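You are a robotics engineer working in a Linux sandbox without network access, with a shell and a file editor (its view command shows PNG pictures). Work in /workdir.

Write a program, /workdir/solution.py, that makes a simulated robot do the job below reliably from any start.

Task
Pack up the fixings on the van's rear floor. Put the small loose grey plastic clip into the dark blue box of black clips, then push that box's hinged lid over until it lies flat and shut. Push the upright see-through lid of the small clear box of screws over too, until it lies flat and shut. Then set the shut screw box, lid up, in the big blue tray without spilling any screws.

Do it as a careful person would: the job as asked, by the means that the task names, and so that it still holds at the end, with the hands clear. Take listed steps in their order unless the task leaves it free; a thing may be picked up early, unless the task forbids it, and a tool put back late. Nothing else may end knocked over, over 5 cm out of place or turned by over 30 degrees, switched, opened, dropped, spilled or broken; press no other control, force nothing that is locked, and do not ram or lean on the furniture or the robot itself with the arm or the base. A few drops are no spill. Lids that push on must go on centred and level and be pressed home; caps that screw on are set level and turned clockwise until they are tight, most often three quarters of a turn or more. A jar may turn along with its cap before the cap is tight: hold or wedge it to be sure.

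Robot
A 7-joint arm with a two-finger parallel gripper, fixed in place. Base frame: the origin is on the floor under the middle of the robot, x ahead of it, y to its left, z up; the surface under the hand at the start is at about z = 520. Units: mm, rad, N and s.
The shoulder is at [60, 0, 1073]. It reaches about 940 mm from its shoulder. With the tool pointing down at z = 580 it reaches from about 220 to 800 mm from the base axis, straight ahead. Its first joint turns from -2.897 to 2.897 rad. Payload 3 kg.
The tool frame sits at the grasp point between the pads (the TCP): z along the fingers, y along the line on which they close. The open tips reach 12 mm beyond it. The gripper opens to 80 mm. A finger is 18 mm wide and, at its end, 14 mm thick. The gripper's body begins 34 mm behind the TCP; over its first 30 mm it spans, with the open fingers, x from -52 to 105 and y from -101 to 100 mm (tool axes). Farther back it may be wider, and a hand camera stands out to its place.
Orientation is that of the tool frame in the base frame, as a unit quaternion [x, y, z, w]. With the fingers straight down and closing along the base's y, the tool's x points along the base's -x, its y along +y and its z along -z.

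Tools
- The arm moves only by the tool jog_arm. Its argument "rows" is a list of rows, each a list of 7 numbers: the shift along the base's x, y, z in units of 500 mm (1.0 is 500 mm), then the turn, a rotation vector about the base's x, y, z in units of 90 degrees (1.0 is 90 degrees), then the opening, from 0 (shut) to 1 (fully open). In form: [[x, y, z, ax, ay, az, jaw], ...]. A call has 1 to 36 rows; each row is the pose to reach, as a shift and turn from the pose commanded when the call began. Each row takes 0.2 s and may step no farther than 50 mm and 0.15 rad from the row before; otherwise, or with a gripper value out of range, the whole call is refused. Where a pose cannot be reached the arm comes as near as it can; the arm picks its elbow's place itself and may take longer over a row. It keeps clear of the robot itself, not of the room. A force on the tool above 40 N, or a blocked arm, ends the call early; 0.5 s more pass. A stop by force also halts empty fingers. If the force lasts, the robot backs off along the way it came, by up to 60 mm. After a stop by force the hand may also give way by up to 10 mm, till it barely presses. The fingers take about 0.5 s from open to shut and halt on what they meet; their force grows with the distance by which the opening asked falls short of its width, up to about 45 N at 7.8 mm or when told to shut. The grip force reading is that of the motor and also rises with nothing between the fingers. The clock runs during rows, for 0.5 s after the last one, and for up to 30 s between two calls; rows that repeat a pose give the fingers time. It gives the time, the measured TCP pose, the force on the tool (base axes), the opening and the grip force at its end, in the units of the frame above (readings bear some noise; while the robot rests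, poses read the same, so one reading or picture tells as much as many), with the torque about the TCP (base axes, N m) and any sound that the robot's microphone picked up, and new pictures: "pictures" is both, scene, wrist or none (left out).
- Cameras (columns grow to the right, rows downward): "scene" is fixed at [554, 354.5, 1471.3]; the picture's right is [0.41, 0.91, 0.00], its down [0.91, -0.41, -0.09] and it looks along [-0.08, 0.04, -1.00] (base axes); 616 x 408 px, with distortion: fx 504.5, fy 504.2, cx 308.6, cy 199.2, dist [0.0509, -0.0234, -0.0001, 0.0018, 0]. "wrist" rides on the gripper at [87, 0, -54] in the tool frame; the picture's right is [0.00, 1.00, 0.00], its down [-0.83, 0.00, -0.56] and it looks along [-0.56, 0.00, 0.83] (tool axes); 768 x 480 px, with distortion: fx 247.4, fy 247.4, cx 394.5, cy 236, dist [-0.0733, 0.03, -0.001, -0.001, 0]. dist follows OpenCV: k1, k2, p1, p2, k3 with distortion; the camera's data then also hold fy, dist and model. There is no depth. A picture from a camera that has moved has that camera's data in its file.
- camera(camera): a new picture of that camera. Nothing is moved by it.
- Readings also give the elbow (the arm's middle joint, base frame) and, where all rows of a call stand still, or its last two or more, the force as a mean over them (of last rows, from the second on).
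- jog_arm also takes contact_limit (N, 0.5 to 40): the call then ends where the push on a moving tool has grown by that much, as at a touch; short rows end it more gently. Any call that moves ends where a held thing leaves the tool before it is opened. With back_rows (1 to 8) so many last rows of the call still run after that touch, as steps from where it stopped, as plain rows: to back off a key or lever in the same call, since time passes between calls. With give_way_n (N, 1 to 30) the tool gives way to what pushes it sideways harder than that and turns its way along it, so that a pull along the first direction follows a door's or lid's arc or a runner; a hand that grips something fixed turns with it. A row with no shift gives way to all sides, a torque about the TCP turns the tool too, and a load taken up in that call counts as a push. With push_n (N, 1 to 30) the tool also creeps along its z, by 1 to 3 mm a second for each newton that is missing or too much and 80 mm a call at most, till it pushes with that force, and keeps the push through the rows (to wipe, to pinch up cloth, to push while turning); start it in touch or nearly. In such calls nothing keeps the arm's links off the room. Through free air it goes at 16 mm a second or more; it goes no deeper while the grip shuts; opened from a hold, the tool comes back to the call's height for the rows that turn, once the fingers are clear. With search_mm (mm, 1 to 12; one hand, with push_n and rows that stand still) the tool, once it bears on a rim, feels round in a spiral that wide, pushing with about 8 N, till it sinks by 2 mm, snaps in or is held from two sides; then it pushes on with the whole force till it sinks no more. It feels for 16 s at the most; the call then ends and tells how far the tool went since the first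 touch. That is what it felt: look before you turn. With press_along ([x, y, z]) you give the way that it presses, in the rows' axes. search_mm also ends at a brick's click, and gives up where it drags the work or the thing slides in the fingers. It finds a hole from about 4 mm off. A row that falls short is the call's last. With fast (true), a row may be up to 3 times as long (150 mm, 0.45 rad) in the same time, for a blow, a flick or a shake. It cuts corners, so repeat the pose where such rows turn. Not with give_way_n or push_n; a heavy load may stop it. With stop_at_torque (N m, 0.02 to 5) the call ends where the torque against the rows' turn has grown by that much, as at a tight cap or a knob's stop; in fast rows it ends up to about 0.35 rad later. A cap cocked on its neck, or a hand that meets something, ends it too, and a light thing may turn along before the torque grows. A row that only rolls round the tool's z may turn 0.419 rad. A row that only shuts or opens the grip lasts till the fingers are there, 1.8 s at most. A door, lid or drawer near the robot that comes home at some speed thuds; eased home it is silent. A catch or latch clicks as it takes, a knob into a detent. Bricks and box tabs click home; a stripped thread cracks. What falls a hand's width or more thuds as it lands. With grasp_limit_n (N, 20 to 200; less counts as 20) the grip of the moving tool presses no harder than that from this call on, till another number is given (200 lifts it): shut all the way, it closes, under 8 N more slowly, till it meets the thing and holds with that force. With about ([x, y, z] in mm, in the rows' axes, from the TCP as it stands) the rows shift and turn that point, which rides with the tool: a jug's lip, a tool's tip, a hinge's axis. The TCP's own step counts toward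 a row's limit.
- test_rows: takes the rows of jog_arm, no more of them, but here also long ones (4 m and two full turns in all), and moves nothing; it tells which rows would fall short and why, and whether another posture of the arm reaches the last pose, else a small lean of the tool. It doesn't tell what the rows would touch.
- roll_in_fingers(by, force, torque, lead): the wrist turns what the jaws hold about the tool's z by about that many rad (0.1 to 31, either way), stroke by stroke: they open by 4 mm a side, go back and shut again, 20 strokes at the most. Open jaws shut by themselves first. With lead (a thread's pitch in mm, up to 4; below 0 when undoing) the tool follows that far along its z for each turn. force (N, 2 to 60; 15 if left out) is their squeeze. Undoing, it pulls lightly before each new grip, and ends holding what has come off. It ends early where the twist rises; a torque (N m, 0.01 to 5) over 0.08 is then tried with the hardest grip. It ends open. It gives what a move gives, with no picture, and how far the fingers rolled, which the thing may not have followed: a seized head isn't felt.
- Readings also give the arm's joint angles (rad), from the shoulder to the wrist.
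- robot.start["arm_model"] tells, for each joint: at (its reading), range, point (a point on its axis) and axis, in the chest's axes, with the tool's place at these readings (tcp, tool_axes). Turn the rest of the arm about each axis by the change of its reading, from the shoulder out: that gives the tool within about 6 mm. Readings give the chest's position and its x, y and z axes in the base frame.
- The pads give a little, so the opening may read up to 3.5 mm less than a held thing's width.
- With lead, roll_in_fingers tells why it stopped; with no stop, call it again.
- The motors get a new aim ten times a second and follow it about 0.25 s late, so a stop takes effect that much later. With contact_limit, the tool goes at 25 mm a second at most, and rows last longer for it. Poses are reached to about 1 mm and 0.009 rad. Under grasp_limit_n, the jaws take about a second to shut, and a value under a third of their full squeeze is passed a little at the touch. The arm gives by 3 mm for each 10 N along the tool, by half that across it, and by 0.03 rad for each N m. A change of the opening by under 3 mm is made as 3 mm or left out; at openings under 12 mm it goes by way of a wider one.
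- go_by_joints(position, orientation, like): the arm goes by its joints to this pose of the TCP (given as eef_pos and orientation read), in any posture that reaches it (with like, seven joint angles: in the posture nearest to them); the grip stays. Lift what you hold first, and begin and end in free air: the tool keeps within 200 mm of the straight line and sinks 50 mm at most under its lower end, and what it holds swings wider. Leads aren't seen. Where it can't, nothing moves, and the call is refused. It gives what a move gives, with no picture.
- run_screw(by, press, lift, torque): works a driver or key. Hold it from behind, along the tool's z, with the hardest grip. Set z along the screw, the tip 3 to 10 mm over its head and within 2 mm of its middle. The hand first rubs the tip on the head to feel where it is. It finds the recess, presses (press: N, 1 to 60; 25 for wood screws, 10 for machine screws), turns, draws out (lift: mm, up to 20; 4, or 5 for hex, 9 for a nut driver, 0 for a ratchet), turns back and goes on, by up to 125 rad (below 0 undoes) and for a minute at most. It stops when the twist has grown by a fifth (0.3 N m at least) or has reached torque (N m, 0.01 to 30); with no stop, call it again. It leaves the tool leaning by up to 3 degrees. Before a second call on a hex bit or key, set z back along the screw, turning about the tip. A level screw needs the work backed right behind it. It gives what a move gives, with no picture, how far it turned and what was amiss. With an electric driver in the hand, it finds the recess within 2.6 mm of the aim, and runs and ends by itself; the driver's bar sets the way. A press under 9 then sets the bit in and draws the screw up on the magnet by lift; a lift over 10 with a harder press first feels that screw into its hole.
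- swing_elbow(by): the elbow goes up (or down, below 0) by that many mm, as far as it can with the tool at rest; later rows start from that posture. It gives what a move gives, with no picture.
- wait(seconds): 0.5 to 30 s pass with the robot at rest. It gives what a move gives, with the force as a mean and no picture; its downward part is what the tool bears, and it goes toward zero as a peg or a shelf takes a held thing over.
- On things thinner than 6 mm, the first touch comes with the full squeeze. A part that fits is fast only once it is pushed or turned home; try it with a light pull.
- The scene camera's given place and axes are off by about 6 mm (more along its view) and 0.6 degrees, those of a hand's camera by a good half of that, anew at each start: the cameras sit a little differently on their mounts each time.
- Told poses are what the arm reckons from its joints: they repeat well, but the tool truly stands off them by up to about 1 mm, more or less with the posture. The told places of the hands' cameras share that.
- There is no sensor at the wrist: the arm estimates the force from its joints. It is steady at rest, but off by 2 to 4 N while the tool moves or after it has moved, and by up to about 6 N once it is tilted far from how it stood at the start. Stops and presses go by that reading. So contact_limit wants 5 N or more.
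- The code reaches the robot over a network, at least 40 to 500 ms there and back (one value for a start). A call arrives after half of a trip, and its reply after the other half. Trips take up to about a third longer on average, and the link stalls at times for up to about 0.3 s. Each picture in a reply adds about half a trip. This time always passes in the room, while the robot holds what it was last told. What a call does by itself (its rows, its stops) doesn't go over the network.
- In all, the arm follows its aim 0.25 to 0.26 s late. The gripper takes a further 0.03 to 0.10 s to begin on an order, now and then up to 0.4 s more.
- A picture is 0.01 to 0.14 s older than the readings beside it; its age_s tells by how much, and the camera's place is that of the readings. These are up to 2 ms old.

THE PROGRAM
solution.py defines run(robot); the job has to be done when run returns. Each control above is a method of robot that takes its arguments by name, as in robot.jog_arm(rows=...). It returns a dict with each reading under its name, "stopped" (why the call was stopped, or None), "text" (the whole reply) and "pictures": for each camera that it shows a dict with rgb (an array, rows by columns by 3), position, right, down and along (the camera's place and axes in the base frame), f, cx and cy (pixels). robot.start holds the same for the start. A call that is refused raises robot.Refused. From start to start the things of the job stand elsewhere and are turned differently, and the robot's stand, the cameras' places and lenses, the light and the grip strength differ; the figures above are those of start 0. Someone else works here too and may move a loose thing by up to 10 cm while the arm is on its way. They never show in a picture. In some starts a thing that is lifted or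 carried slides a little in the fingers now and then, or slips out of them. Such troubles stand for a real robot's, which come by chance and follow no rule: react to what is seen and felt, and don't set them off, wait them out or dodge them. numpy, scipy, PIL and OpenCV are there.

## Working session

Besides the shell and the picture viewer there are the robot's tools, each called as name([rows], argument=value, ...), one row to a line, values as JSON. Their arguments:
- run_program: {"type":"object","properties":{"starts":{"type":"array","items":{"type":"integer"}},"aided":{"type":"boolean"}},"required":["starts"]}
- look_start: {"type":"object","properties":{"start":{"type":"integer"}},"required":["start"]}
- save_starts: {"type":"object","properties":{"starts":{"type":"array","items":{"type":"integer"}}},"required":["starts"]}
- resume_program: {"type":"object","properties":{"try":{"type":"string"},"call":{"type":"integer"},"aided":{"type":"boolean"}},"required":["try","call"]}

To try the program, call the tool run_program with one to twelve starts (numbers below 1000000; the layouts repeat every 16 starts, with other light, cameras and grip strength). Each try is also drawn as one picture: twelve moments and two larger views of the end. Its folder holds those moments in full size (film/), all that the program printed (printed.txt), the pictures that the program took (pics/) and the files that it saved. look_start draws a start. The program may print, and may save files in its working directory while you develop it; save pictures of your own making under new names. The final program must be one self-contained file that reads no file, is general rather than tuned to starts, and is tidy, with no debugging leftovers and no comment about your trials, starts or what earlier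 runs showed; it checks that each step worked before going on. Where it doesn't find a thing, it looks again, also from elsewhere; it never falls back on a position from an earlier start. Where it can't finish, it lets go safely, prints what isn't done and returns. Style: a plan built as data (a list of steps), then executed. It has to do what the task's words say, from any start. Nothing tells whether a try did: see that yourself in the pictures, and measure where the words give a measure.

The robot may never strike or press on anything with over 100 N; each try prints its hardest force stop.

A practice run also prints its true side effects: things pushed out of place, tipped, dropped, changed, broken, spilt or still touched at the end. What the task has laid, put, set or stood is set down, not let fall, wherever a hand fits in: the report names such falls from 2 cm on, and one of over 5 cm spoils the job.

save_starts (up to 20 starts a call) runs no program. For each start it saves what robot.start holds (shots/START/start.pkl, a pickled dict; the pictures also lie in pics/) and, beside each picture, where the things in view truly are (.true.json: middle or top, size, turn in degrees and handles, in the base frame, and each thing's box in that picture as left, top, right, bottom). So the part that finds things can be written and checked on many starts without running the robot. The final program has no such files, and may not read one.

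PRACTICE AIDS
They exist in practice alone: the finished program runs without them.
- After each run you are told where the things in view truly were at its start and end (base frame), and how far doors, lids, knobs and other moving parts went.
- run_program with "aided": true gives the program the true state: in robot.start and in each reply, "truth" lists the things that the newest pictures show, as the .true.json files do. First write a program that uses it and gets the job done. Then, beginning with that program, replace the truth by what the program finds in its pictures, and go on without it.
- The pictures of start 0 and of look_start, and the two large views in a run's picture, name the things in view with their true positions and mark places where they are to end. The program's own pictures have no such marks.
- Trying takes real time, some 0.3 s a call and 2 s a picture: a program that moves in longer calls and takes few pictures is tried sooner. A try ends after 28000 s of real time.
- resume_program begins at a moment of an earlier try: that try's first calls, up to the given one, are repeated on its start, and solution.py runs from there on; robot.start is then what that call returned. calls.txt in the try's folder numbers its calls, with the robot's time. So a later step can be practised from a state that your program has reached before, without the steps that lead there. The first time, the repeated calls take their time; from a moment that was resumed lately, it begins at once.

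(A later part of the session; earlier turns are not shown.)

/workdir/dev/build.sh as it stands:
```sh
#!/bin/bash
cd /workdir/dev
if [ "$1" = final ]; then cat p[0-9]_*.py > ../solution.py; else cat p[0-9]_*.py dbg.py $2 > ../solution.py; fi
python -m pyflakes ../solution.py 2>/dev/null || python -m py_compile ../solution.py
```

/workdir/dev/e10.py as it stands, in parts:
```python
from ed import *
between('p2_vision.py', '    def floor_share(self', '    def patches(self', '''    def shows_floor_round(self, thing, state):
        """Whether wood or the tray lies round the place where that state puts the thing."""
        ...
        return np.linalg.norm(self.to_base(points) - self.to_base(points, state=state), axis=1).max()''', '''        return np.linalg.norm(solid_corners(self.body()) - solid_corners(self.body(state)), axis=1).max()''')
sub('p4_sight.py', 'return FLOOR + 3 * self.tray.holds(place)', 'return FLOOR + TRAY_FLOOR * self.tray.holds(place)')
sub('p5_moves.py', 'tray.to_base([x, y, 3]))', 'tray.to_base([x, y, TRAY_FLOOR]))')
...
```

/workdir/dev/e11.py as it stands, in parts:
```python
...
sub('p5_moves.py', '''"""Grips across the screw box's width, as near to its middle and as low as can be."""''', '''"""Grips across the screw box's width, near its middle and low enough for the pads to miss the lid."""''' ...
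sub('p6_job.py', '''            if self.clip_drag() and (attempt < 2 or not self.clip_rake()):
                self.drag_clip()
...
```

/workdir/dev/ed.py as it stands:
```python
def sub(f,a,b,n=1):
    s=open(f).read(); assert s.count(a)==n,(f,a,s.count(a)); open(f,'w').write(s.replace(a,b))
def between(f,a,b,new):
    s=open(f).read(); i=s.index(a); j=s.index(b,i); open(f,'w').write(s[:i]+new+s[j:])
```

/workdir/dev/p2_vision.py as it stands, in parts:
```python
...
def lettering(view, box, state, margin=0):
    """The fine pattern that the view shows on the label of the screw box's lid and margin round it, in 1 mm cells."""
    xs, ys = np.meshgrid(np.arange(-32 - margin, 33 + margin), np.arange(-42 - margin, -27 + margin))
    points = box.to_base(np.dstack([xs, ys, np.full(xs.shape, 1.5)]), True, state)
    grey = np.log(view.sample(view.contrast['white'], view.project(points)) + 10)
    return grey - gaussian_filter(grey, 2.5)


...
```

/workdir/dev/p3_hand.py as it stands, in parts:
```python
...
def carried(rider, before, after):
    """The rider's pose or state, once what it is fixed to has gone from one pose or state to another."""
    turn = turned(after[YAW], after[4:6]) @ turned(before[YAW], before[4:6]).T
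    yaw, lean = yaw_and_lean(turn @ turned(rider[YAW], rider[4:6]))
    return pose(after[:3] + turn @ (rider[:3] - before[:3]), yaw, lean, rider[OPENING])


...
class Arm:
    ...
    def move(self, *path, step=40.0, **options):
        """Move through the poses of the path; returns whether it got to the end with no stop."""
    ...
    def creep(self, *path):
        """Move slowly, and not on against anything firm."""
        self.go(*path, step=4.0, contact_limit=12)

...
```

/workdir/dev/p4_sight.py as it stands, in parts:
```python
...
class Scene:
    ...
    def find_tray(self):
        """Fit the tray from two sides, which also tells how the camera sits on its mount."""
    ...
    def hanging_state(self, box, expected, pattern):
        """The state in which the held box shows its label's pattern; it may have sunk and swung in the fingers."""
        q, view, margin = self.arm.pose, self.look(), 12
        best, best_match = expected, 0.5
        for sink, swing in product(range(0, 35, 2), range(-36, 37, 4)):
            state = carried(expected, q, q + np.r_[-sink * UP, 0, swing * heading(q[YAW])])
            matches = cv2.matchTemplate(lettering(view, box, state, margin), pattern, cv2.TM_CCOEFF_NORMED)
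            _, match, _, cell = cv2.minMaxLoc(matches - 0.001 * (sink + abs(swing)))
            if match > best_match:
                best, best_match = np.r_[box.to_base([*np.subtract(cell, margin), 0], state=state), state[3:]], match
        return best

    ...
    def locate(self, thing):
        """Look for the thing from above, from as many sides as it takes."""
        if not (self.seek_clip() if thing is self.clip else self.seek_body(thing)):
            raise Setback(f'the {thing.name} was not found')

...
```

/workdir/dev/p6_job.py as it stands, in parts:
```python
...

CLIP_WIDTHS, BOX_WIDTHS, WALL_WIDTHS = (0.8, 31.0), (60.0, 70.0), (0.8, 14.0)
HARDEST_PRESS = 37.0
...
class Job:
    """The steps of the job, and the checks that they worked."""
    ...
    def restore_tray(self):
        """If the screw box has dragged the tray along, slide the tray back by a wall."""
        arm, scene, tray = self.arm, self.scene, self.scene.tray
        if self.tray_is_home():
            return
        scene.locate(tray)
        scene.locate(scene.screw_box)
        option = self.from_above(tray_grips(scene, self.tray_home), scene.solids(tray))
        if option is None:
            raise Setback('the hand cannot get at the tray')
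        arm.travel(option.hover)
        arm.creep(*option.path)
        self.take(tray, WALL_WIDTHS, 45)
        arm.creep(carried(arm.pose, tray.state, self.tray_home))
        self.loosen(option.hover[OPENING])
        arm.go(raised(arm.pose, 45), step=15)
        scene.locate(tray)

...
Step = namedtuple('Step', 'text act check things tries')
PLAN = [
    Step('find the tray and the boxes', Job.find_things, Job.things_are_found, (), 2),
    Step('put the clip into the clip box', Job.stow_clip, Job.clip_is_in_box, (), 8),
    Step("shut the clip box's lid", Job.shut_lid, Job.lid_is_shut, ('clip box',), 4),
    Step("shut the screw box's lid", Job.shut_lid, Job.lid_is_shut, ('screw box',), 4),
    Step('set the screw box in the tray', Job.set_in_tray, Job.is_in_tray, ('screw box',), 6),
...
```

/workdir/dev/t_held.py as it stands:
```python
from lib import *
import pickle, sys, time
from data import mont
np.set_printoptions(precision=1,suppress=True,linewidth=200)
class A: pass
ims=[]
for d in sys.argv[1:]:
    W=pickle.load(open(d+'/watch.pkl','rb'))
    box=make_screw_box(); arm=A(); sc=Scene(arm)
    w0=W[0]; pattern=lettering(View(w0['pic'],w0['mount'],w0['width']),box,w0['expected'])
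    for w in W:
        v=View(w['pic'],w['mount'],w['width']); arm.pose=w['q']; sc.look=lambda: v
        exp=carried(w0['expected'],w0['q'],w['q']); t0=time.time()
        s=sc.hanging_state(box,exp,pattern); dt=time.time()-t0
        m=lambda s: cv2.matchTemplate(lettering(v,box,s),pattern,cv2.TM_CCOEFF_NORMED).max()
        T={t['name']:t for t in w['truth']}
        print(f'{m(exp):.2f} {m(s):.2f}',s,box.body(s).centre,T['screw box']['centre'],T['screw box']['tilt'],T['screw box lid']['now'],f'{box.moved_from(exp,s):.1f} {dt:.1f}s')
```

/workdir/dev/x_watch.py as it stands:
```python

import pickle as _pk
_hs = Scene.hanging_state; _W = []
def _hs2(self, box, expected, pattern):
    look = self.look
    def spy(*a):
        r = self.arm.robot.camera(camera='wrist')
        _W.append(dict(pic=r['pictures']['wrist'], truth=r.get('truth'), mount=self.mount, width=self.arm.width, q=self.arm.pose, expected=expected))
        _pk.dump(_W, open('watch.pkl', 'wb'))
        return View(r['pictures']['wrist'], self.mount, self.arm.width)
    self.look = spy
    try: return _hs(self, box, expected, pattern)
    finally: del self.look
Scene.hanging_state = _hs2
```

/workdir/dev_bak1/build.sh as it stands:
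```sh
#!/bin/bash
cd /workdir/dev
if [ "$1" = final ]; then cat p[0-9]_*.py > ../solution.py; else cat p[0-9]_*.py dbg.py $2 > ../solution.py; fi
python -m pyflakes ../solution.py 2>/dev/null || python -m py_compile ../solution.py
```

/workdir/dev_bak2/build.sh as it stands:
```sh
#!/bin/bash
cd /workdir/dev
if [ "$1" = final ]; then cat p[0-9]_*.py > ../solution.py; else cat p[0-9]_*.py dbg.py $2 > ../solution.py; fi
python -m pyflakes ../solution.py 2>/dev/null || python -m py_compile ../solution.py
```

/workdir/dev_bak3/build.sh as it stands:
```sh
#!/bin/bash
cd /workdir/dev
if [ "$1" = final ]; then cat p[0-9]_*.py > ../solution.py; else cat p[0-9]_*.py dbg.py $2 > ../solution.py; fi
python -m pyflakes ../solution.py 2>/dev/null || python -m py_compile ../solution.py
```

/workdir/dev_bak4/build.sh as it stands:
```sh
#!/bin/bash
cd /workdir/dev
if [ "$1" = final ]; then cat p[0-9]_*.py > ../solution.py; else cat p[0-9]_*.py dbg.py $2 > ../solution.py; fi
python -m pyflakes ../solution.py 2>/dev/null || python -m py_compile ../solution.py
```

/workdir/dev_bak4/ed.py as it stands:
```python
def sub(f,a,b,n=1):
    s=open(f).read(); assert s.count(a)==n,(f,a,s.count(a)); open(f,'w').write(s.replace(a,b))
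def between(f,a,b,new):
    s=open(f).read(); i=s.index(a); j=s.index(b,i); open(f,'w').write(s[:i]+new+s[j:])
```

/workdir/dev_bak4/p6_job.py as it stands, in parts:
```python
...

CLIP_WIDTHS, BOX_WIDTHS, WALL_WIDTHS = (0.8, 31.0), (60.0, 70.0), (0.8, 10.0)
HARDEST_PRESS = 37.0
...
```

```bash
cd /workdir; sed -n '/choose box_grasps/,$p' runs/037_start118/log.txt | grep -v camera | cut -c1-200 | head -60
```

```text
    choose box_grasps (np.float64(20.0), array([562.2, 551.3, 570. , 192. ,  14.7,   3.1,  80. ]), np.float64(8.4), np.float64(6.0)) (0.3s)
  16 t176 jog17  [562.4 550.8 583.7] F [-0.5  0.9  1. ] w 80.0  
    spot ('screw box', True, array([579.9, 555. , 520. ,  11.9,   0. ,   0. ,   2.4])) (0.1s)
  18 t180 jog12 {'contact': 12} [562.2 551.9 537.7] F [0.2 1.7 0.5] w 80.0  
  19 t182 jog4 {'grasp_l': 40} [562.  551.7 537.4] F [0.  0.7 0.4] w 65.9  
    choose box_set_downs (0.0, array([418.5, 420. , 540.9, 192. ,  14.8,   3.1,  80. ]), np.float64(18.4), np.float64(142.7)) (0.0s)
  23 t185 jog2  [562.5 551.6 558.8] F [-0.4  1.1 -2.3] w 65.9  
      TRUTH screw box ([581.0, 556.0, 556.0], 12.0, 0)
    hanging_state (array([580.3, 554.9, 541.4,  11.9,  -0.1,  -0. ,   2.4]), array([580.3, 554.9, 541.4,  11.9,  -0.1,  -0. ,   2.4]), np.float64(0.0)) (0.3s)
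  25 t187 jog2  [561.8 551.  579.8] F [-0.4 -0.2 -2.1] w 65.9  
      TRUTH screw box ([580.0, 555.0, 577.0], 12.0, 0)
    hanging_state (array([579.6, 554.3, 562.4,  11.9,  -0.1,  -0. ,   2.4]), array([579.6, 554.3, 562.4,  11.9,  -0.1,  -0. ,   2.4]), np.float64(0.0)) (0.3s)
  27 t189 jog2  [541.7 532.9 580. ] F [ 0.3 -0.1 -1.3] w 65.9  
      TRUTH screw box ([560.0, 537.0, 577.0], 12.0, 0)
    hanging_state (array([559.5, 536.1, 562.6,  11.8,  -0.1,   0. ,   2.4]), array([559.3, 537.1, 562.6,  11.8,  -0.1,   0. ,   2.4]), np.float64(1.0)) (0.3s)
  29 t191 jog2  [521.  514.9 579.6] F [-0.7  0.8 -1.2] w 65.9  
      TRUTH screw box ([539.0, 519.0, 577.0], 12.0, 0)
    hanging_state (array([538.8, 518.2, 562.2,  11.9,  -0.1,  -0. ,   2.4]), array([538.8, 518.2, 562.2,  11.9,  -0.1,  -0. ,   2.4]), np.float64(0.0)) (0.3s)
  31 t193 jog2  [500.  494.9 580.2] F [-2.3  0.6 -1.6] w 65.9  
      TRUTH screw box ([518.0, 499.0, 578.0], 12.0, 0)
    hanging_state (array([517.9, 498.2, 562.8,  11.8,   0.1,   0.3,   2.4]), array([513.7, 497.4, 559.8,  11.8,  -3.8,  -0.6,   2.4]), np.float64(8.0)) (0.3s)
  34 t196 jog1  [500.1 495.4 587.3] F [-1.5 -0.9 -3.1] w 65.9  
      TRUTH screw box ([518.0, 500.0, 585.0], 12.0, 0)
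    hanging_state (array([513.8, 497.8, 566.9,  11.9,  -3.8,  -0.7,   2.4]), array([512.9, 497.6, 567. ,  11.9,  -3.8,  -0.7,   2.4]), np.float64(1.0)) (0.3s)
  36 t198 jog2  [480.1 475.8 588.8] F [ 0.3  1.1 -2.5] w 65.9  
      TRUTH screw box ([498.0, 480.0, 587.0], 12.0, 1)
    hanging_state (array([494.3, 478.2, 568.7,  11.8,  -2.6,  -0.7,   2.4]), array([495. , 479.4, 568.7,  11.8,  -2.6,  -0.7,   2.4]), np.float64(1.4)) (0.3s)
  38 t200 jog2  [461.2 458.  587.3] F [ 1.3 -1.3 -1.8] w 65.9  
      TRUTH screw box ([479.0, 462.0, 585.0], 12.0, 2)
    hanging_state (array([475.6, 460.6, 567.4,  11.9,  -2. ,  -0.2,   2.4]), array([474.6, 460.4, 567.4,  11.9,  -2. ,  -0.2,   2.4]), np.float64(1.0)) (0.3s)
  40 t202 jog2  [441.6 439.4 588.3] F [-0.2  0.4 -1.8] w 65.9  
      TRUTH screw box ([460.0, 444.0, 587.0], 12.0, 3)
    hanging_state (array([456.3, 442. , 568.6,  12. ,  -1. ,  -0.2,   2.4]), array([455.1, 442.8, 568.7,  12. ,  -1. ,  -0.2,   2.4]), np.float64(1.4)) (0.3s)
  42 t204 jog2  [420.8 420.7 588. ] F [-0.9  0.5 -1. ] w 65.9  
      TRUTH screw box ([439.0, 425.0, 587.0], 12.0, 3)
    hanging_state (array([435.8, 423.3, 568.5,  11.7,  -0.3,  -0.1,   2.4]), array([435.8, 423.3, 568.5,  11.7,  -0.3,  -0.1,   2.4]), np.float64(0.0)) (0.3s)
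  44 t206 jog1  [420.7 420.  581.9] F [-0.2 -0.4 -1.7] w 65.9  
      TRUTH screw box ([439.0, 424.0, 581.0], 12.0, 4)
    hanging_state (array([435.9, 422.7, 562.6,  11.9,   0.4,  -0. ,   2.4]), array([439.1, 423.3, 563.9,  11.9,   4.3,   0.8,   2.4]), np.float64(5.8)) (0.3s)
  47 t209 jog1  [421.1 420.3 587.3] F [-0.9 -0.3 -1.8] w 65.9  
      TRUTH screw box ([439.0, 425.0, 586.0], 12.0, 4)
    hanging_state (array([439.5, 423.7, 569.3,  11.9,   4.3,   0.9,   2.4]), array([436.3, 423. , 568. ,  11.9,   0.4,   0.1,   2.4]), np.float64(5.8)) (0.3s)
  50 t211 jog1  [421.2 420.4 588.4] F [-1.1  0.3 -2.3] w 65.9  
    hanging_state (array([436.4, 423.1, 569.1,  11.9,   0.4,   0.1,   2.4]), array([436.4, 423.1, 569.1,  11.9,   0.4,   0.1,   2.4]), np.float64(0.0)) (0.3s)
  52 t213 jog1  [421.3 420.5 587.6] F [-0.9  0.7 -1.2] w 65.9  
    hanging_state (array([436.3, 423.5, 568.2,  12.4,  -0.1,   0.4,   2.4]), array([436.3, 423.5, 568.2,  12.4,  -0.1,   0.4,   2.4]), np.float64(0.0)) (0.3s)
  54 t215 jog1  [421.4 421.2 581.8] F [ 1.1  2.7 -0.1] w 65.9  
      TRUTH screw box ([440.0, 425.0, 580.0], 12.0, 4)
    hanging_state (array([436.5, 423.7, 562.4,  11.8,   0. ,  -0.4,   2.4]), array([436.5, 423.7, 562.4,  11.8,   0. ,  -0.4,   2.4]), np.float64(0.0)) (0.3s)
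  56 t221 jog22 {'contact': 5} [421.6 420.7 560. ] F [-0.3  0.8 -0.9] w 65.9  
      TRUTH screw box ([440.0, 425.0, 558.0], 12.0, 3)
  57 t226 jog22 {'contact': 5} [420.9 421.  543.7] F [ 0.3  0.  -2.2] w 65.9 stopped in row 20: TOUCH 
      TRUTH screw box ([439.0, 425.0, 542.0], 12.0, 3)
  58 t228 jog4  [421.1 421.1 543.7] F [ 0.2 -0.1 -0.2] w 80.0  
      TRUTH screw box ([439.0, 425.0, 539.0], 12.0, 0)
  59 t230 jog5  [421.2 420.5 593.6] F [-0.2  1.7 -0.5] w 80.0  
  61 t235 jog17  [436.6 420.5 699.4] F [0.4 0.2 1.5] w 80.0  
    search ('screw box', True, array([438.8, 425.7, 523.5,  12. ,   0. ,   0. ,   3.8])) (0.4s)
    search ('tray', True, array([437.8, 424.3, 520. , 135.1,   0. ,   0. ,   0. ])) (0.0s)
    choose lid_presses (np.float64(0.0), array([443.5, 403.5, 568.8, 102. ,   0. ,   0. ,   0. ]), np.float64(52.8), np.float64(155.5)) (0.0s)
```

```bash
cd /workdir; sed -n '/  61 t235/,$p' runs/037_start118/log.txt | grep -v camera | cut -c1-170 | head -40; cd dev; python - <<'EOF'
from ed import *
sub('p2_vision.py', "return grey - gaussian_filter(grey, 2.5)", "return gaussian_filter(grey, 0.8) - gaussian_filter(grey, 3)")
sub('p4_sight.py', "matches - 0.001 * (sink + abs(swing))", "matches - 0.02 * np.sqrt(sink + abs(swing))")
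EOF
python t_held.py ../runs/036_start118 ../runs/037_start118
```

```text
  61 t235 jog17  [436.6 420.5 699.4] F [0.4 0.2 1.5] w 80.0  
    search ('screw box', True, array([438.8, 425.7, 523.5,  12. ,   0. ,   0. ,   3.8])) (0.4s)
    search ('tray', True, array([437.8, 424.3, 520. , 135.1,   0. ,   0. ,   0. ])) (0.0s)
    choose lid_presses (np.float64(0.0), array([443.5, 403.5, 568.8, 102. ,   0. ,   0. ,   0. ]), np.float64(52.8), np.float64(155.5)) (0.0s)
  64 t238 jog5  [444.  403.8 609.3] F [-1.  -1.3  1.9] w 0.0  
    spot ('screw box', True, array([438.7, 425.7, 523.5,  12.1,   0. ,   0. ,   2.7])) (0.1s)
  66 t241 jog9 {'contact': 12} [442.9 403.6 577.6] F [-0.4 -2.   2.5] w 0.0  
  67 t245 jog12 {'contact': 5} [443.4 403.7 569.6] F [-1.3 -1.8  2.7] w 0.0 stopped in row 12: TOUCH 
  68 t246 jog1  [443.7 403.9 569.5] F [-1.  -1.4  4.2] w 0.0  
  69 t247 jog1  [443.6 403.9 569.4] F [ 0.2 -2.6  8.9] w 0.0  
  70 t248 jog1  [443.6 403.9 569.3] F [-1.9 -2.2 11.6] w 0.0  
  71 t249 jog1  [443.7 404.  569.2] F [-2.9 -3.6 16.1] w 0.0  
  72 t250 jog1  [443.8 404.3 569.2] F [-2.2 -5.3 18.9] w 0.0  
  73 t251 jog1  [444.1 404.6 569.1] F [-5.1 -5.8 23.4] w 0.0  
  74 t252 jog1  [444.3 405.1 569. ] F [-2.8 -5.5 25.3] w 0.0  
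      TRUTH screw box ([440.0, 427.0, 539.0], 12.0, 0)
  75 t253 jog1  [444.6 405.4 568.9] F [-4.8 -5.3 27.5] w 0.0  
  76 t254 jog1  [445.  405.5 569. ] F [-3.7 -6.2 32.1] w 0.0  
  77 t255 jog1  [445.2 405.8 568.9] F [-4.  -6.4 34. ] w 0.0  
  78 t256 jog1  [445.4 406.5 569.2] F [-4.2 -6.5 38.3] w 0.0  
  79 t258 jog1  [445.2 406.7 569.7] F [-1.3 -0.6  5.7] w 0.4 stopped in row 1: the force on the tool passed its limit at 41 N (the readings are from after the stop) 
      TRUTH screw box ([445.0, 429.0, 539.0], 13.0, 0)
  80 t259 jog4  [445.6 407.  603.1] F [-1.3 -0.5  0.2] w 0.0  
  81 t262 jog7 {'contact': 12} [443.5 403.2 577.4] F [-2.  -1.2  1.8] w 0.0  
  82 t265 jog15 {'contact': 5} [444.1 403.8 569.5] F [-2.4 -1.7  2.2] w 0.0 stopped in row 10: TOUCH 
  83 t266 jog3  [443.5 403.4 614.4] F [-1.7 -0.1  1.1] w 0.0  
  85 t269 jog5  [439.5 422.9 699.5] F [-2.2 -1.1  1.4] w 80.0  
    search ('screw box', True, array([444.4, 430.2, 523.5,  12.6,   0. ,   0. ,   3.4])) (0.3s)
    search ('tray', True, array([437.9, 424.6, 520. , 135.1,   0. ,   0. ,   0. ])) (0.0s)
## Done: set the screw box in the tray
## Done: leave the tray in its place
  87 t271 jog2  [439.5 423.1 755.5] F [-0.4 -0.2  0.7] w 80.0  
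## Done: take the hand away
1.00 1.00 [579.  554.9 540.1  11.9  -0.2  -0.1   2.1] [579.1 555.  555.1] [580.0, 556.0, 556.0] 0 -0.0 0.0 0.3s
0.90 0.85 [580.5 556.  562.8  12.   -0.    0.3   2.1] [580.5 555.9 577.8] [581.0, 556.0, 578.0] 0 -0.0 1.0 0.3s
-0.08 0.94 [548.9 534.9 538.4  11.9 -19.6  -4.1   2.1] [554.  535.9 552.5] [555.0, 536.0, 550.0] 17 7.8 45.4 0.3s
-0.05 0.95 [550.9 535.4 555.5  11.8 -15.8  -3.3   2.1] [555.  536.2 569.9] [554.0, 536.0, 567.0] 17 7.8 40.9 0.3s
-0.01 0.91 [540.6 522.9 560.6  10.8  -0.6   8.4   2.1] [540.8 520.8 575.4] [541.0, 521.0, 573.0] 8 7.6 41.6 0.3s
-0.03 0.91 [521.2 504.5 560.4  10.6  -0.3   8.8   2.1] [521.3 502.2 575.2] [521.0, 502.0, 572.0] 8 7.6 41.6 0.3s
-0.03 0.92 [498.4 484.8 561.   10.6  -1.    8.7   2.1] [498.7 482.5 575.8] [499.0, 483.0, 573.0] 8 7.6 41.6 0.3s
-0.02 0.90 [480.6 465.  561.7  10.6   3.3   9.2   2.1] [479.8 462.6 576.5] [478.0, 463.0, 572.0] 8 7.6 36.5 0.3s
-0.00 0.91 [457.5 447.1 560.6  10.7  -0.4   8.9   2.1] [457.6 444.8 575.5] [457.0, 445.0, 572.0] 8 7.6 41.6 0.3s
-0.04 0.88 [436.4 427.4 562.9  10.6  -0.6   8.5   2.1] [436.6 425.2 577.7] [436.0, 425.0, 573.0] 8 7.6 39.6 0.3s
-0.03 0.88 [436.2 427.4 562.5  10.6  -0.7   8.5   2.1] [436.4 425.2 577.3] [436.0, 425.0, 573.0] 8 7.6 39.7 0.3s
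1.00 1.00 [580.3 554.9 541.4  11.9  -0.1  -0.    2.4] [580.4 554.9 556.4] [581.0, 556.0, 556.0] 0 -0.0 0.0 0.3s
0.98 0.98 [579.6 554.3 562.4  11.9  -0.1  -0.    2.4] [579.7 554.3 577.4] [580.0, 555.0, 577.0] 0 -0.0 0.0 0.3s
0.77 0.94 [559.3 537.1 562.6  11.8  -0.1   0.    2.4] [559.4 537.1 577.6] [560.0, 537.0, 577.0] 0 -0.0 1.0 0.3s
0.90 0.90 [538.6 519.2 562.2  11.9  -0.1  -0.    2.4] [538.7 519.2 577.2] [539.0, 519.0, 577.0] 0 -0.0 1.0 0.3s
0.92 0.92 [517.9 498.2 562.8  11.8   0.1   0.3   2.4] [517.9 498.2 577.8] [518.0, 499.0, 577.0] 0 -0.0 0.0 0.3s
0.91 0.91 [518.  498.7 569.9  11.9   0.1   0.1   2.4] [518.  498.7 584.9] [518.0, 500.0, 585.0] 0 -0.0 0.0 0.3s
0.65 0.90 [499.1 480.3 571.8  11.8   1.3   0.1   2.4] [498.8 480.2 586.8] [499.0, 480.0, 586.0] 1 -0.0 1.4 0.3s
0.81 0.85 [478.7 461.3 570.5  11.9   1.9   0.7   2.4] [478.2 461.1 585.5] [479.0, 462.0, 586.0] 2 -0.0 1.0 0.3s
0.43 0.89 [459.1 443.7 571.8  12.    3.    0.7   2.4] [458.4 443.5 586.8] [459.0, 444.0, 587.0] 3 -0.0 1.4 0.3s
0.81 0.78 [439.5 425.1 571.8  11.8   3.7   0.8   2.4] [438.6 424.9 586.8] [439.0, 425.0, 587.0] 3 -0.0 1.0 0.3s
0.65 0.83 [440.6 424.7 566.   11.9   4.3   0.8   2.4] [439.5 424.5 581. ] [439.0, 425.0, 580.0] 4 -0.0 1.4 0.3s
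0.82 0.82 [440.2 423.8 571.4  11.9   4.3   0.9   2.4] [439.1 423.6 586.3] [439.0, 425.0, 586.0] 4 -0.0 0.0 0.3s
0.79 0.78 [440.1 424.9 572.5  11.9   4.3   0.9   2.4] [439.  424.7 587.4] [439.0, 425.0, 587.0] 4 -0.0 1.0 0.3s
0.84 0.84 [440.3 424.3 571.5  12.4   3.8   1.3   2.4] [439.3 424.  586.5] [439.0, 424.0, 586.0] 4 -0.0 0.0 0.3s
0.87 0.87 [440.4 424.6 565.7  11.8   3.9   0.4   2.4] [439.4 424.5 580.6] [440.0, 425.0, 580.0] 3 -0.0 0.0 0.3s
```

```bash
cd /workdir/dev; cat > x_tray.py <<'EOF'

def _fake(job):
    job.tray_home = job.scene.tray.state + [-60, -45, 0, 12, 0, 0, 0]
    job.true_home = job.scene.tray.state.copy()
def _back(job):
    print('tray now', job.scene.tray.state, 'wanted', job.tray_home)
    job.tray_home = job.true_home
_find = Job.find_things
def _find2(job):
    job.scene.find_tray(); job.scene.screw_box.state = np.array([444, 430, 523.5, 12, 0, 0, 0.]); job.scene.clip_box.state = np.array([700, 318, 520, -45, 0, 0, 0.])
    job.scene.locate(job.scene.screw_box)
_ok = Job.things_are_found
PLAN[:] = [Step('find', _find2, _ok, (), 1), Step('fake', _fake, _ok, (), 1), PLAN[5], Step('back', _back, _ok, (), 1), PLAN[5], PLAN[6]]
EOF
cd ..; dev/build.sh dbg x_tray.py
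```

```text
(no output)
```

resume_program(try="037_start118", call=160, aided=true)

```text
start 118: the program ran to its end; ended at 373 s after 60 calls; force stops 1, the hardest at 41 N; side effects: none; picture: runs/038_start118/film.png
truly, at the start (base frame, mm): curtain clip middle [653.0, 441.0, 523.0], turned -45.0 degrees; clip box middle [700.0, 318.0, 543.0], turned -45.0 degrees; clip box lid middle [745.0, 363.0, 612.0], turned to 110.0 degrees (shut 0.0, open 110.0); screw box lid middle [573.0, 589.0, 585.0], turned to 90.0 degrees (shut 0.0, open 150.0); screw box middle [581.0, 555.0, 535.0], turned 12.0 degrees; bonded parts tray top [438.0, 424.0, 523.0], turned -45.0 degrees; bonded parts tray middle [438.0, 424.0, 535.0], turned -45.0 degrees; screw middle [549.0, 528.0, 545.0], turned -164.0 degrees; screw middle [546.0, 541.0, 545.0], turned -174.0 degrees; screw middle [543.0, 554.0, 545.0], turned -174.0 degrees; screw middle [541.0, 567.0, 545.0], turned 8.0 degrees; screw middle [540.0, 561.0, 539.0], turned -78.0 degrees; screw middle [573.0, 533.0, 545.0], turned -163.0 degrees; screw middle [567.0, 538.0, 539.0], turned -81.0 degrees; screw middle [570.0, 546.0, 545.0], turned 7.0 degrees; screw middle [567.0, 559.0, 545.0], turned 12.0 degrees
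truly, at the end (base frame, mm): clip box lid middle [699.0, 317.0, 568.0], turned to -0.0 degrees (shut 0.0, open 110.0); screw box lid middle [452.0, 436.0, 556.0], turned to -0.0 degrees (shut 0.0, open 150.0); screw box middle [452.0, 436.0, 539.0], turned 10.0 degrees; bonded parts tray top [437.0, 424.0, 523.0], turned -45.0 degrees; screw middle [443.0, 416.0, 549.0], turned -165.0 degrees; screw middle [421.0, 413.0, 549.0], turned -166.0 degrees; screw middle [467.0, 420.0, 549.0], turned -169.0 degrees; screw middle [438.0, 454.0, 549.0], turned 13.0 degrees; screw middle [416.0, 451.0, 549.0], turned 8.0 degrees; screw middle [460.0, 457.0, 549.0], turned -179.0 degrees; screw middle [487.0, 435.0, 549.0], turned -169.0 degrees; screw middle [489.0, 424.0, 549.0], turned 8.0 degrees; screw middle [447.0, 422.0, 543.0], turned 102.0 degrees; screw middle [484.0, 460.0, 549.0], turned -170.0 degrees; screw middle [470.0, 425.0, 543.0], turned 105.0 degrees; screw middle [480.0, 427.0, 543.0], turned 97.0 degrees
truly, parts that move: clip box lid turns from 0 (shut) to 110 (open) degrees: 110 at the start, -0 to 110 on the way, -0 at the end; screw box lid turns from 0 (shut) to 150 (open) degrees: 90 at the start, -0 to 90 on the way, -0 at the end
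Setback at "leave the tray in its place": the arm was stopped (stopped in row 5: the force on the tool changed by as much as was asked; the commanded pose now lies on the row's line, as far along as the tool got)
tray now [382.  385.4 520.  144.9   0.    0.    0. ] wanted [377.6 379.3 520.  147.1   0.    0.    0. ]
```

```bash
cd /workdir; tail -3 runs/037_start118/calls.txt; sed -n '/## Done: fake/,$p' runs/038_start118/log.txt | grep -v camera | cut -c1-170 | head -70
```

```text
162 268.9 s jog_arm
163 269.3 s camera
164 271.1 s jog_arm
## Done: fake
  11 t285 jog3  [438.  420.9 700.1] F [-1.3  0.2  1.2] w 80.0  
    search ('tray', True, array([437.9, 424.3, 520. , 135.1,   0. ,   0. ,   0. ])) (0.2s)
    search ('screw box', True, array([444.5, 429.8, 523.5,  12.7,   0. ,   0. ,   3.5])) (0.0s)
  14 t288 jog3  [444.6 427.1 700.3] F [-1.9  0.2  1.7] w 80.0  
    search ('screw box', True, array([444.5, 429.6, 523.5,  12.8,   0. ,   0. ,   3.4])) (0.4s)
    search ('tray', True, array([437.9, 424.3, 520. , 135.1,   0. ,   0. ,   0. ])) (0.0s)
    choose tray_grips (np.float64(0.2), array([332.4, 529.5, 546. ,  45.1,   0. ,   0. ,  28. ]), np.float64(22.7), np.float64(111.6)) (0.0s)
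  17 t293 jog12  [332.4 530.  580.7] F [-0.9 -1.2  0.9] w 27.9  
  18 t296 jog9 {'contact': 12} [332.6 528.8 545.9] F [-1.3 -0.1  1.6] w 27.9  
  19 t298 jog4 {'grasp_l': 45} [332.6 528.8 545.8] F [-2.2 -0.4  0.9] w 2.9  
  20 t303 jog22 {'contact': 12} [267.4 472.7 545.7] F [-0.7 -1.1  0.6] w 2.9  
      TRUTH screw box ([395.0, 395.0, 539.0], 23.0, 0)
      TRUTH bonded parts tray ([389.0, 389.0, 535.0], -35.0, 0)
  21 t305 jog5 {'contact': 12} [262.2 467.9 545.8] F [0.2 1.1 0.4] w 2.9 stopped in row 5: TOUCH 
      TRUTH screw box ([392.0, 393.0, 539.0], 24.0, 0)
      TRUTH bonded parts tray ([386.0, 387.0, 535.0], -33.0, 0)
## Setback at "leave the tray in its place": the arm was stopped (stopped in row 5: the force on the tool changed by as much as was asked; the commanded pose now lies on 
  22 t306 jog1  [262.3 467.9 545.7] F [ 0.7 -0.6  1.2] w 2.9  
  24 t310 jog14  [331.9 528.6 556.4] F [-1.8 -0.7 -1.7] w 2.9  
      TRUTH screw box ([444.0, 430.0, 545.0], 13.0, 2)
      TRUTH bonded parts tray ([438.0, 426.0, 541.0], -45.0, 2)
  25 t314 jog17 {'contact': 5} [332.2 529.3 545.9] F [-1.5 -0.6 -1.2] w 2.9 stopped in row 14: TOUCH 
      TRUTH screw box ([444.0, 430.0, 539.0], 13.0, 0)
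      TRUTH bonded parts tray ([438.0, 426.0, 535.0], -45.0, 0)
  26 t316 jog4  [332.4 528.9 546.2] F [ 0.4 -0.1  0.5] w 16.7  
  27 t318 jog10  [332.  528.5 694.2] F [-0.8 -0.5  0.8] w 16.7  
  29 t321 jog6  [435.8 422.4 700.3] F [-1.4 -1.   3.3] w 80.0  
    search ('tray', True, array([437.2, 425.8, 520. , 135.1,   0. ,   0. ,   0. ])) (0.2s)
    search ('clip box', True, array([700.6, 317.9, 520. , -44.9,   0. ,   0. ,   0.1])) (0.0s)
    search ('screw box', True, array([443.6, 431.1, 523.5,  12.8,   0. ,   0. ,   2.4])) (0.0s)
  32 t325 jog10  [444.4 428.5 699.8] F [-1.5 -0.4  1.9] w 80.0  
    search ('screw box', True, array([443.7, 430.2, 523.5,  12.9,   0. ,   0. ,   3.8])) (0.4s)
    search ('tray', True, array([437.1, 425.3, 520. , 135.1,   0. ,   0. ,   0. ])) (0.0s)
    choose tray_grips (np.float64(0.2), array([542.6, 320.1, 546. ,  45.1,   0. ,   0. ,  28. ]), np.float64(18.8), np.float64(123.5)) (0.0s)
  35 t330 jog12  [542.7 320.  581.8] F [-1.  -0.4  2.7] w 27.9  
  36 t333 jog9 {'contact': 12} [542.6 320.1 545.4] F [-1.9 -1.5  2.3] w 27.9  
  37 t335 jog4 {'grasp_l': 45} [542.3 319.9 545.2] F [-2.4 -1.4  2.5] w 2.9  
  38 t338 jog12 {'contact': 12} [503.7 298.5 545.3] F [1.3 1.7 1.3] w 2.9  
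      TRUTH screw box ([395.0, 400.0, 539.0], 20.0, 0)
  39 t340 jog4  [502.3 298.1 545.4] F [-1.7 -1.5  0.7] w 27.7  
  40 t341 jog3  [502.4 298.1 590.4] F [-0.2 -1.6  0.5] w 27.7  
  42 t344 jog8  [379.1 380.4 700. ] F [-3.2  1.   1.9] w 80.0  
    search ('tray', True, array([382. , 385.4, 520. , 144.9,   0. ,   0. ,   0. ])) (0.1s)
    search ('clip box', True, array([700.6, 318.3, 520. , -45. ,   0. ,   0. ,   0.2])) (0.0s)
    search ('screw box', True, array([394.7, 400.4, 523.5,  19.6,   0. ,   0. ,   1.1])) (0.2s)
## Done: leave the tray in its place
## tray now [382.  385.4 520.  144.9   0.    0.    0. ] wanted [377.6 379.3 520.  147.1   0.    0.    0. ]
## Done: back
  45 t347 jog3  [381.3 382.3 700.1] F [-2.8  1.5  1.8] w 80.0  
    search ('tray', True, array([381.9, 385.6, 520. , 144.9,   0. ,   0. ,   0. ])) (0.2s)
    search ('clip box', True, array([700.9, 318.5, 520. , -45.1,   0. ,   0. ,   0.3])) (0.0s)
    search ('screw box', True, array([394.6, 400.6, 523.5,  19.6,   0. ,   0. ,   1.6])) (0.0s)
  48 t351 jog10  [395.3 398.2 700.1] F [-2.7 -0.6  1.7] w 80.0  
    search ('screw box', True, array([394.7, 399.5, 523.5,  19.6,   0. ,   0. ,   3.3])) (0.3s)
    search ('tray', True, array([382. , 385.1, 520. , 144.9,   0. ,   0. ,   0. ])) (0.0s)
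    choose tray_grips (np.float64(0.1), array([325. , 304.1, 546. , 144.9,  -0. ,   0. ,  28. ]), np.float64(16.3), np.float64(203.0)) (0.0s)
  51 t355 jog9  [325.1 304.1 580.8] F [-0.7 -0.4  1.6] w 28.1  
  52 t358 jog9 {'contact': 12} [324.3 303.3 545.7] F [-0.3 -0.3  2. ] w 28.1  
      TRUTH bonded parts tray ([383.0, 385.0, 535.0], -35.0, 0)
  53 t360 jog4 {'grasp_l': 45} [324.7 304.3 546. ] F [ 0.6 -0.3  2.2] w 2.9  
      TRUTH screw box ([395.0, 398.0, 539.0], 19.0, 0)
  54 t364 jog17 {'contact': 12} [367.6 354.6 545.9] F [-0.3 -0.9  1.2] w 2.9  
      TRUTH screw box ([452.0, 436.0, 539.0], 10.0, 0)
      TRUTH bonded parts tray ([437.0, 424.0, 535.0], -45.0, 0)
  55 t366 jog4  [367.1 354.1 545.9] F [-0.5 -0.4  1.5] w 27.7  
  56 t368 jog3  [367.2 354.2 590.4] F [ 0.3 -1.1  0.1] w 27.7  
  58 t370 jog7  [439.5 422.8 700.7] F [-2.3  0.5  1. ] w 79.6  
    search ('tray', True, array([436.8, 423.8, 520. , 135.2,   0. ,   0. ,   0. ])) (0.2s)
    search ('screw box', True, array([451.7, 436. , 523.5,  10. ,   0. ,   0. ,   3.5])) (0.2s)
```

```bash
cd /workdir/dev; python - <<'EOF'
from ed import *
f='p6_job.py'
sub(f, "arm.creep(carried(arm.pose, tray.state, self.tray_home))", "arm.move(carried(arm.pose, tray.state, self.tray_home), step=4, contact_limit=20)")
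sub(f, "(0.8, 14.0)", "(0.8, 10.0)")
EOF
cd ..; dev/build.sh dbg x_watch.py
```

```text
(no output)
```

run_program(starts=[37,38,39,40,52,65], aided=true)

```text
start 37: the program ran to its end; ended at 220 s after 144 calls; force stops 0; side effects: none; picture: runs/039_start37/film.png
truly, at the start (base frame, mm): curtain clip middle [617.0, 476.0, 523.0], turned -45.0 degrees; clip box middle [665.0, 354.0, 543.0], turned -45.0 degrees; clip box lid middle [710.0, 399.0, 612.0], turned to 110.0 degrees (shut 0.0, open 110.0); screw box lid middle [538.0, 624.0, 585.0], turned to 90.0 degrees (shut 0.0, open 150.0); screw box middle [545.0, 590.0, 535.0], turned 12.0 degrees; bonded parts tray top [403.0, 460.0, 523.0], turned -45.0 degrees; bonded parts tray middle [403.0, 460.0, 535.0], turned -45.0 degrees
truly, at the end (base frame, mm): clip box middle [665.0, 354.0, 543.0], turned -45.0 degrees; clip box lid middle [663.0, 352.0, 568.0], turned to -0.0 degrees (shut 0.0, open 110.0); screw box lid middle [402.0, 460.0, 556.0], turned to -0.0 degrees (shut 0.0, open 150.0); screw box middle [402.0, 460.0, 539.0], turned 11.0 degrees; bonded parts tray top [403.0, 460.0, 523.0], turned -45.0 degrees; screw middle [394.0, 438.0, 549.0], turned -163.0 degrees; screw middle [418.0, 443.0, 549.0], turned -165.0 degrees; screw middle [386.0, 476.0, 549.0], turned 17.0 degrees; screw middle [410.0, 481.0, 549.0], turned -175.0 degrees; screw middle [368.0, 445.0, 549.0], turned -175.0 degrees; screw middle [440.0, 461.0, 549.0], turned -168.0 degrees; screw middle [371.0, 433.0, 549.0], turned -164.0 degrees; screw middle [442.0, 448.0, 549.0], turned 9.0 degrees; screw middle [362.0, 471.0, 549.0], turned 8.0 degrees; screw middle [434.0, 486.0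, 549.0], turned -168.0 degrees; screw middle [400.0, 444.0, 543.0], turned 103.0 degrees
truly, parts that move: clip box lid turns from 0 (shut) to 110 (open) degrees: 110 at the start, -0 to 110 on the way, -0 at the end; screw box lid turns from 0 (shut) to 150 (open) degrees: 90 at the start, -0 to 90 on the way, -0 at the end

start 38: the program ran to its end; ended at 201 s after 138 calls; force stops 0; side effects: none; picture: runs/039_start38/film.png
truly, at the start (base frame, mm): curtain clip middle [653.0, 441.0, 523.0], turned -45.0 degrees; clip box middle [700.0, 318.0, 543.0], turned -45.0 degrees; clip box lid middle [745.0, 363.0, 612.0], turned to 110.0 degrees (shut 0.0, open 110.0); screw box lid middle [573.0, 589.0, 585.0], turned to 90.0 degrees (shut 0.0, open 150.0); screw box middle [581.0, 555.0, 535.0], turned 12.0 degrees; bonded parts tray top [438.0, 424.0, 523.0], turned -45.0 degrees; bonded parts tray middle [438.0, 424.0, 535.0], turned -45.0 degrees; trim clip middle [662.0, 319.0, 534.0], turned -45.0 degrees
truly, at the end (base frame, mm): clip box middle [700.0, 318.0, 543.0], turned -45.0 degrees; clip box lid middle [699.0, 317.0, 568.0], turned to -0.0 degrees (shut 0.0, open 110.0); screw box lid middle [437.0, 425.0, 556.0], turned to -0.0 degrees (shut 0.0, open 150.0); screw box middle [437.0, 425.0, 539.0], turned 12.0 degrees; bonded parts tray top [438.0, 424.0, 523.0], turned -45.0 degrees; screw middle [427.0, 415.0, 549.0], turned 7.0 degrees; screw middle [450.0, 420.0, 549.0], turned -172.0 degrees; screw middle [429.0, 402.0, 549.0], turned -163.0 degrees; screw middle [453.0, 407.0, 549.0], turned -165.0 degrees; screw middle [421.0, 441.0, 549.0], turned 17.0 degrees; screw middle [445.0, 446.0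, 549.0], turned -174.0 degrees; screw middle [403.0, 409.0, 549.0], turned -175.0 degrees; screw middle [475.0, 425.0, 549.0], turned -167.0 degrees; screw middle [405.0, 397.0, 549.0], turned -164.0 degrees; screw middle [397.0, 436.0, 549.0], turned 7.0 degrees; screw middle [477.0, 413.0, 549.0], turned 10.0 degrees
truly, parts that move: clip box lid turns from 0 (shut) to 110 (open) degrees: 110 at the start, -0 to 110 on the way, -0 at the end; screw box lid turns from 0 (shut) to 150 (open) degrees: 90 at the start, -0 to 90 on the way, -0 at the end

start 39: the program ran to its end; ended at 194 s after 141 calls; force stops 0; side effects: none; picture: runs/039_start39/film.png
truly, at the start (base frame, mm): curtain clip middle [617.0, 476.0, 523.0], turned -45.0 degrees; clip box middle [665.0, 354.0, 543.0], turned -45.0 degrees; clip box lid middle [710.0, 399.0, 612.0], turned to 110.0 degrees (shut 0.0, open 110.0); screw box lid middle [538.0, 624.0, 585.0], turned to 90.0 degrees (shut 0.0, open 150.0); screw box middle [545.0, 590.0, 535.0], turned 12.0 degrees; bonded parts tray top [403.0, 460.0, 523.0], turned -45.0 degrees; insulating tape middle [679.0, 170.0, 529.0], turned -45.0 degrees; trim clip middle [667.0, 316.0, 534.0], turned -45.0 degrees; trim clip middle [646.0, 335.0, 534.0], turned -45.0 degrees; trim clip middle [627.0, 355.0, 534.0], turned -45.0 degrees; trim clip middle [684.0, 336.0, 534.0], turned -45.0 degrees; trim clip middle [663.0, 356.0, 534.0], turned -45.0 degrees; trim clip middle [646.0, 372.0, 534.0], turned -45.0 degrees; trim clip middle [701.0, 352.0, 534.0], turned -45.0 degrees; trim clip middle [684.0, 369.0, 534.0], turned -45.0 degrees; trim clip middle [662.0, 391.0, 534.0], turned -45.0 degrees
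truly, at the end (base frame, mm): clip box middle [665.0, 354.0, 543.0], turned -45.0 degrees; clip box lid middle [664.0, 352.0, 568.0], turned to -0.0 degrees (shut 0.0, open 110.0); screw box lid middle [403.0, 461.0, 556.0], turned to -0.0 degrees (shut 0.0, open 150.0); screw box middle [403.0, 461.0, 539.0], turned 11.0 degrees; bonded parts tray top [403.0, 460.0, 523.0], turned -45.0 degrees; screw middle [395.0, 439.0, 549.0], turned -163.0 degrees; screw middle [419.0, 444.0, 549.0], turned -166.0 degrees; screw middle [387.0, 477.0, 549.0], turned 16.0 degrees; screw middle [411.0, 482.0, 549.0], turned -175.0 degrees; screw middle [369.0, 447.0, 549.0], turned -175.0 degrees; screw middle [440.0, 461.0, 549.0], turned -167.0 degrees; screw middle [371.0, 434.0, 549.0], turned -164.0 degrees; screw middle [443.0, 449.0, 549.0], turned 10.0 degrees; screw middle [363.0, 472.0, 549.0], turned 7.0 degrees; screw middle [435.0, 487.0, 549.0], turned -168.0 degrees; screw middle [400.0, 445.0, 543.0], turned 103.0 degrees
truly, parts that move: clip box lid turns from 0 (shut) to 110 (open) degrees: 110 at the start, -0 to 110 on the way, -0 at the end; screw box lid turns from 0 (shut) to 150 (open) degrees: 90 at the start, -0 to 90 on the way, -0 at the end

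start 40: the program ran to its end; ended at 217 s after 148 calls; force stops 1, the hardest at 40 N; side effects: none; picture: runs/039_start40/film.png
truly, at the start (base frame, mm): curtain clip middle [617.0, 476.0, 523.0], turned -45.0 degrees; clip box middle [665.0, 354.0, 543.0], turned -45.0 degrees; clip box lid middle [710.0, 399.0, 612.0], turned to 110.0 degrees (shut 0.0, open 110.0); screw box lid middle [538.0, 624.0, 585.0], turned to 90.0 degrees (shut 0.0, open 150.0); screw box middle [545.0, 590.0, 535.0], turned 12.0 degrees; bonded parts tray top [403.0, 460.0, 523.0], turned -45.0 degrees; bonded parts tray middle [403.0, 460.0, 535.0], turned -45.0 degrees
truly, at the end (base frame, mm): clip box middle [663.0, 352.0, 543.0], turned -45.0 degrees; clip box lid middle [662.0, 350.0, 568.0], turned to -0.0 degrees (shut 0.0, open 110.0); screw box lid middle [402.0, 459.0, 556.0], turned to -0.0 degrees (shut 0.0, open 150.0); screw box middle [402.0, 459.0, 539.0], turned 11.0 degrees; bonded parts tray top [403.0, 460.0, 523.0], turned -45.0 degrees; screw middle [418.0, 443.0, 549.0], turned -166.0 degrees; screw middle [394.0, 438.0, 549.0], turned -164.0 degrees; screw middle [410.0, 481.0, 549.0], turned -175.0 degrees; screw middle [386.0, 476.0, 549.0], turned 16.0 degrees; screw middle [439.0, 460.0, 549.0], turned -167.0 degrees; screw middle [367.0, 445.0, 549.0], turned -175.0 degrees; screw middle [442.0, 448.0, 549.0], turned 10.0 degrees; screw middle [370.0, 433.0, 549.0], turned -164.0 degrees; screw middle [434.0, 486.0, 549.0], turned -168.0 degrees; screw middle [362.0, 471.0, 549.0], turned 7.0 degrees; screw middle [410.0, 447.0, 543.0], turned -75.0 degrees
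truly, parts that move: clip box lid turns from 0 (shut) to 110 (open) degrees: 110 at the start, -0 to 110 on the way, -0 at the end; screw box lid turns from 0 (shut) to 150 (open) degrees: 90 at the start, -0 to 90 on the way, -0 at the end

start 52: the program ran to its end; ended at 206 s after 145 calls; force stops 1, the hardest at 40 N; side effects: none; picture: runs/039_start52/film.png
truly, at the start (base frame, mm): curtain clip middle [688.0, 406.0, 523.0], turned -45.0 degrees; clip box middle [735.0, 283.0, 543.0], turned -45.0 degrees; clip box lid middle [780.0, 328.0, 612.0], turned to 110.0 degrees (shut 0.0, open 110.0); screw box lid middle [608.0, 554.0, 585.0], turned to 90.0 degrees (shut 0.0, open 150.0); screw box middle [616.0, 520.0, 535.0], turned 12.0 degrees; bonded parts tray top [474.0, 389.0, 523.0], turned -45.0 degrees; bonded parts tray middle [474.0, 389.0, 535.0], turned -45.0 degrees
truly, at the end (base frame, mm): clip box middle [736.0, 283.0, 543.0], turned -45.0 degrees; clip box lid middle [734.0, 282.0, 568.0], turned to -0.0 degrees (shut 0.0, open 110.0); screw box lid middle [476.0, 388.0, 556.0], turned to -0.0 degrees (shut 0.0, open 150.0); screw box middle [476.0, 388.0, 539.0], turned 12.0 degrees; bonded parts tray top [474.0, 389.0, 523.0], turned -45.0 degrees; screw middle [490.0, 384.0, 549.0], turned -172.0 degrees; screw middle [468.0, 367.0, 549.0], turned -163.0 degrees; screw middle [493.0, 372.0, 549.0], turned -165.0 degrees; screw middle [459.0, 405.0, 549.0], turned 17.0 degrees; screw middle [486.0, 410.0, 549.0], turned -175.0 degrees; screw middle [513.0, 389.0, 549.0], turned -166.0 degrees; screw middle [444.0, 361.0, 549.0], turned -164.0 degrees; screw middle [516.0, 376.0, 549.0],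 turned 11.0 degrees; screw middle [436.0, 400.0, 549.0], turned 7.0 degrees; screw middle [495.0, 378.0, 543.0], turned 107.0 degrees; bonded parts tray middle [474.0, 389.0, 535.0], turned -45.0 degrees
truly, parts that move: clip box lid turns from 0 (shut) to 110 (open) degrees: 110 at the start, -0 to 110 on the way, -0 at the end; screw box lid turns from 0 (shut) to 150 (open) degrees: 90 at the start, -0 to 90 on the way, -0 at the end

start 65: the program ran to its end; ended at 196 s after 143 calls; force stops 1, the hardest at 40 N; side effects: none; picture: runs/039_start65/film.png
truly, at the start (base frame, mm): curtain clip middle [773.0, 0.0, 523.0], turned -90.0 degrees; clip box middle [720.0, -120.0, 543.0], turned -90.0 degrees; clip box lid middle [784.0, -120.0, 612.0], turned to 110.0 degrees (shut 0.0, open 110.0); screw box lid middle [822.0, 161.0, 585.0], turned to 90.0 degrees (shut 0.0, open 150.0); screw box middle [803.0, 132.0, 535.0], turned -33.0 degrees; bonded parts tray top [610.0, 140.0, 523.0], turned -90.0 degrees; trim clip middle [694.0, -92.0, 534.0], turned -90.0 degrees; trim clip middle [693.0, -120.0, 534.0], turned -90.0 degrees; bonded parts tray middle [610.0, 140.0, 535.0], turned -90.0 degrees; trim clip middle [720.0, -94.0, 534.0], turned -90.0 degrees; trim clip middle [695.0, -148.0, 534.0], turned -90.0 degrees; trim clip middle [720.0, -117.0, 534.0], turned -90.0 degrees; trim clip middle [745.0, -91.0, 534.0], turned -90.0 degrees; trim clip middle [721.0, -146.0, 534.0], turned -90.0 degrees; trim clip middle [745.0, -123.0, 534.0], turned -90.0 degrees; trim clip middle [744.0, -147.0, 534.0], turned -90.0 degrees
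truly, at the end (base frame, mm): clip box middle [720.0, -120.0, 543.0], turned -90.0 degrees; clip box lid middle [718.0, -120.0, 568.0], turned to -0.0 degrees (shut 0.0, open 110.0); screw box lid middle [608.0, 141.0, 556.0], turned to -0.0 degrees (shut 0.0, open 150.0); screw box middle [608.0, 141.0, 539.0], turned -33.0 degrees; bonded parts tray top [610.0, 140.0, 523.0], turned -90.0 degrees; screw middle [587.0, 131.0, 549.0], turned 152.0 degrees; screw middle [607.0, 118.0, 549.0], turned 150.0 degrees; screw middle [608.0, 164.0, 549.0], turned -28.0 degrees; screw middle [629.0, 150.0, 549.0], turned 141.0 degrees; screw middle [573.0, 155.0, 549.0], turned 141.0 degrees; screw middle [635.0, 115.0, 549.0], turned 148.0 degrees; screw middle [566.0, 144.0, 549.0], turned 151.0 degrees; screw middle [628.0, 104.0, 549.0], turned -35.0 degrees; screw middle [588.0, 177.0, 549.0], turned -37.0 degrees; screw middle [649.0, 137.0, 549.0], turned 147.0 degrees; screw middle [595.0, 132.0, 543.0], turned 58.0 degrees
truly, parts that move: clip box lid turns from 0 (shut) to 110 (open) degrees: 110 at the start, -0 to 110 on the way, -0 at the end; screw box lid turns from 0 (shut) to 150 (open) degrees: 90 at the start, -0 to 90 on the way, -0 at the end
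```

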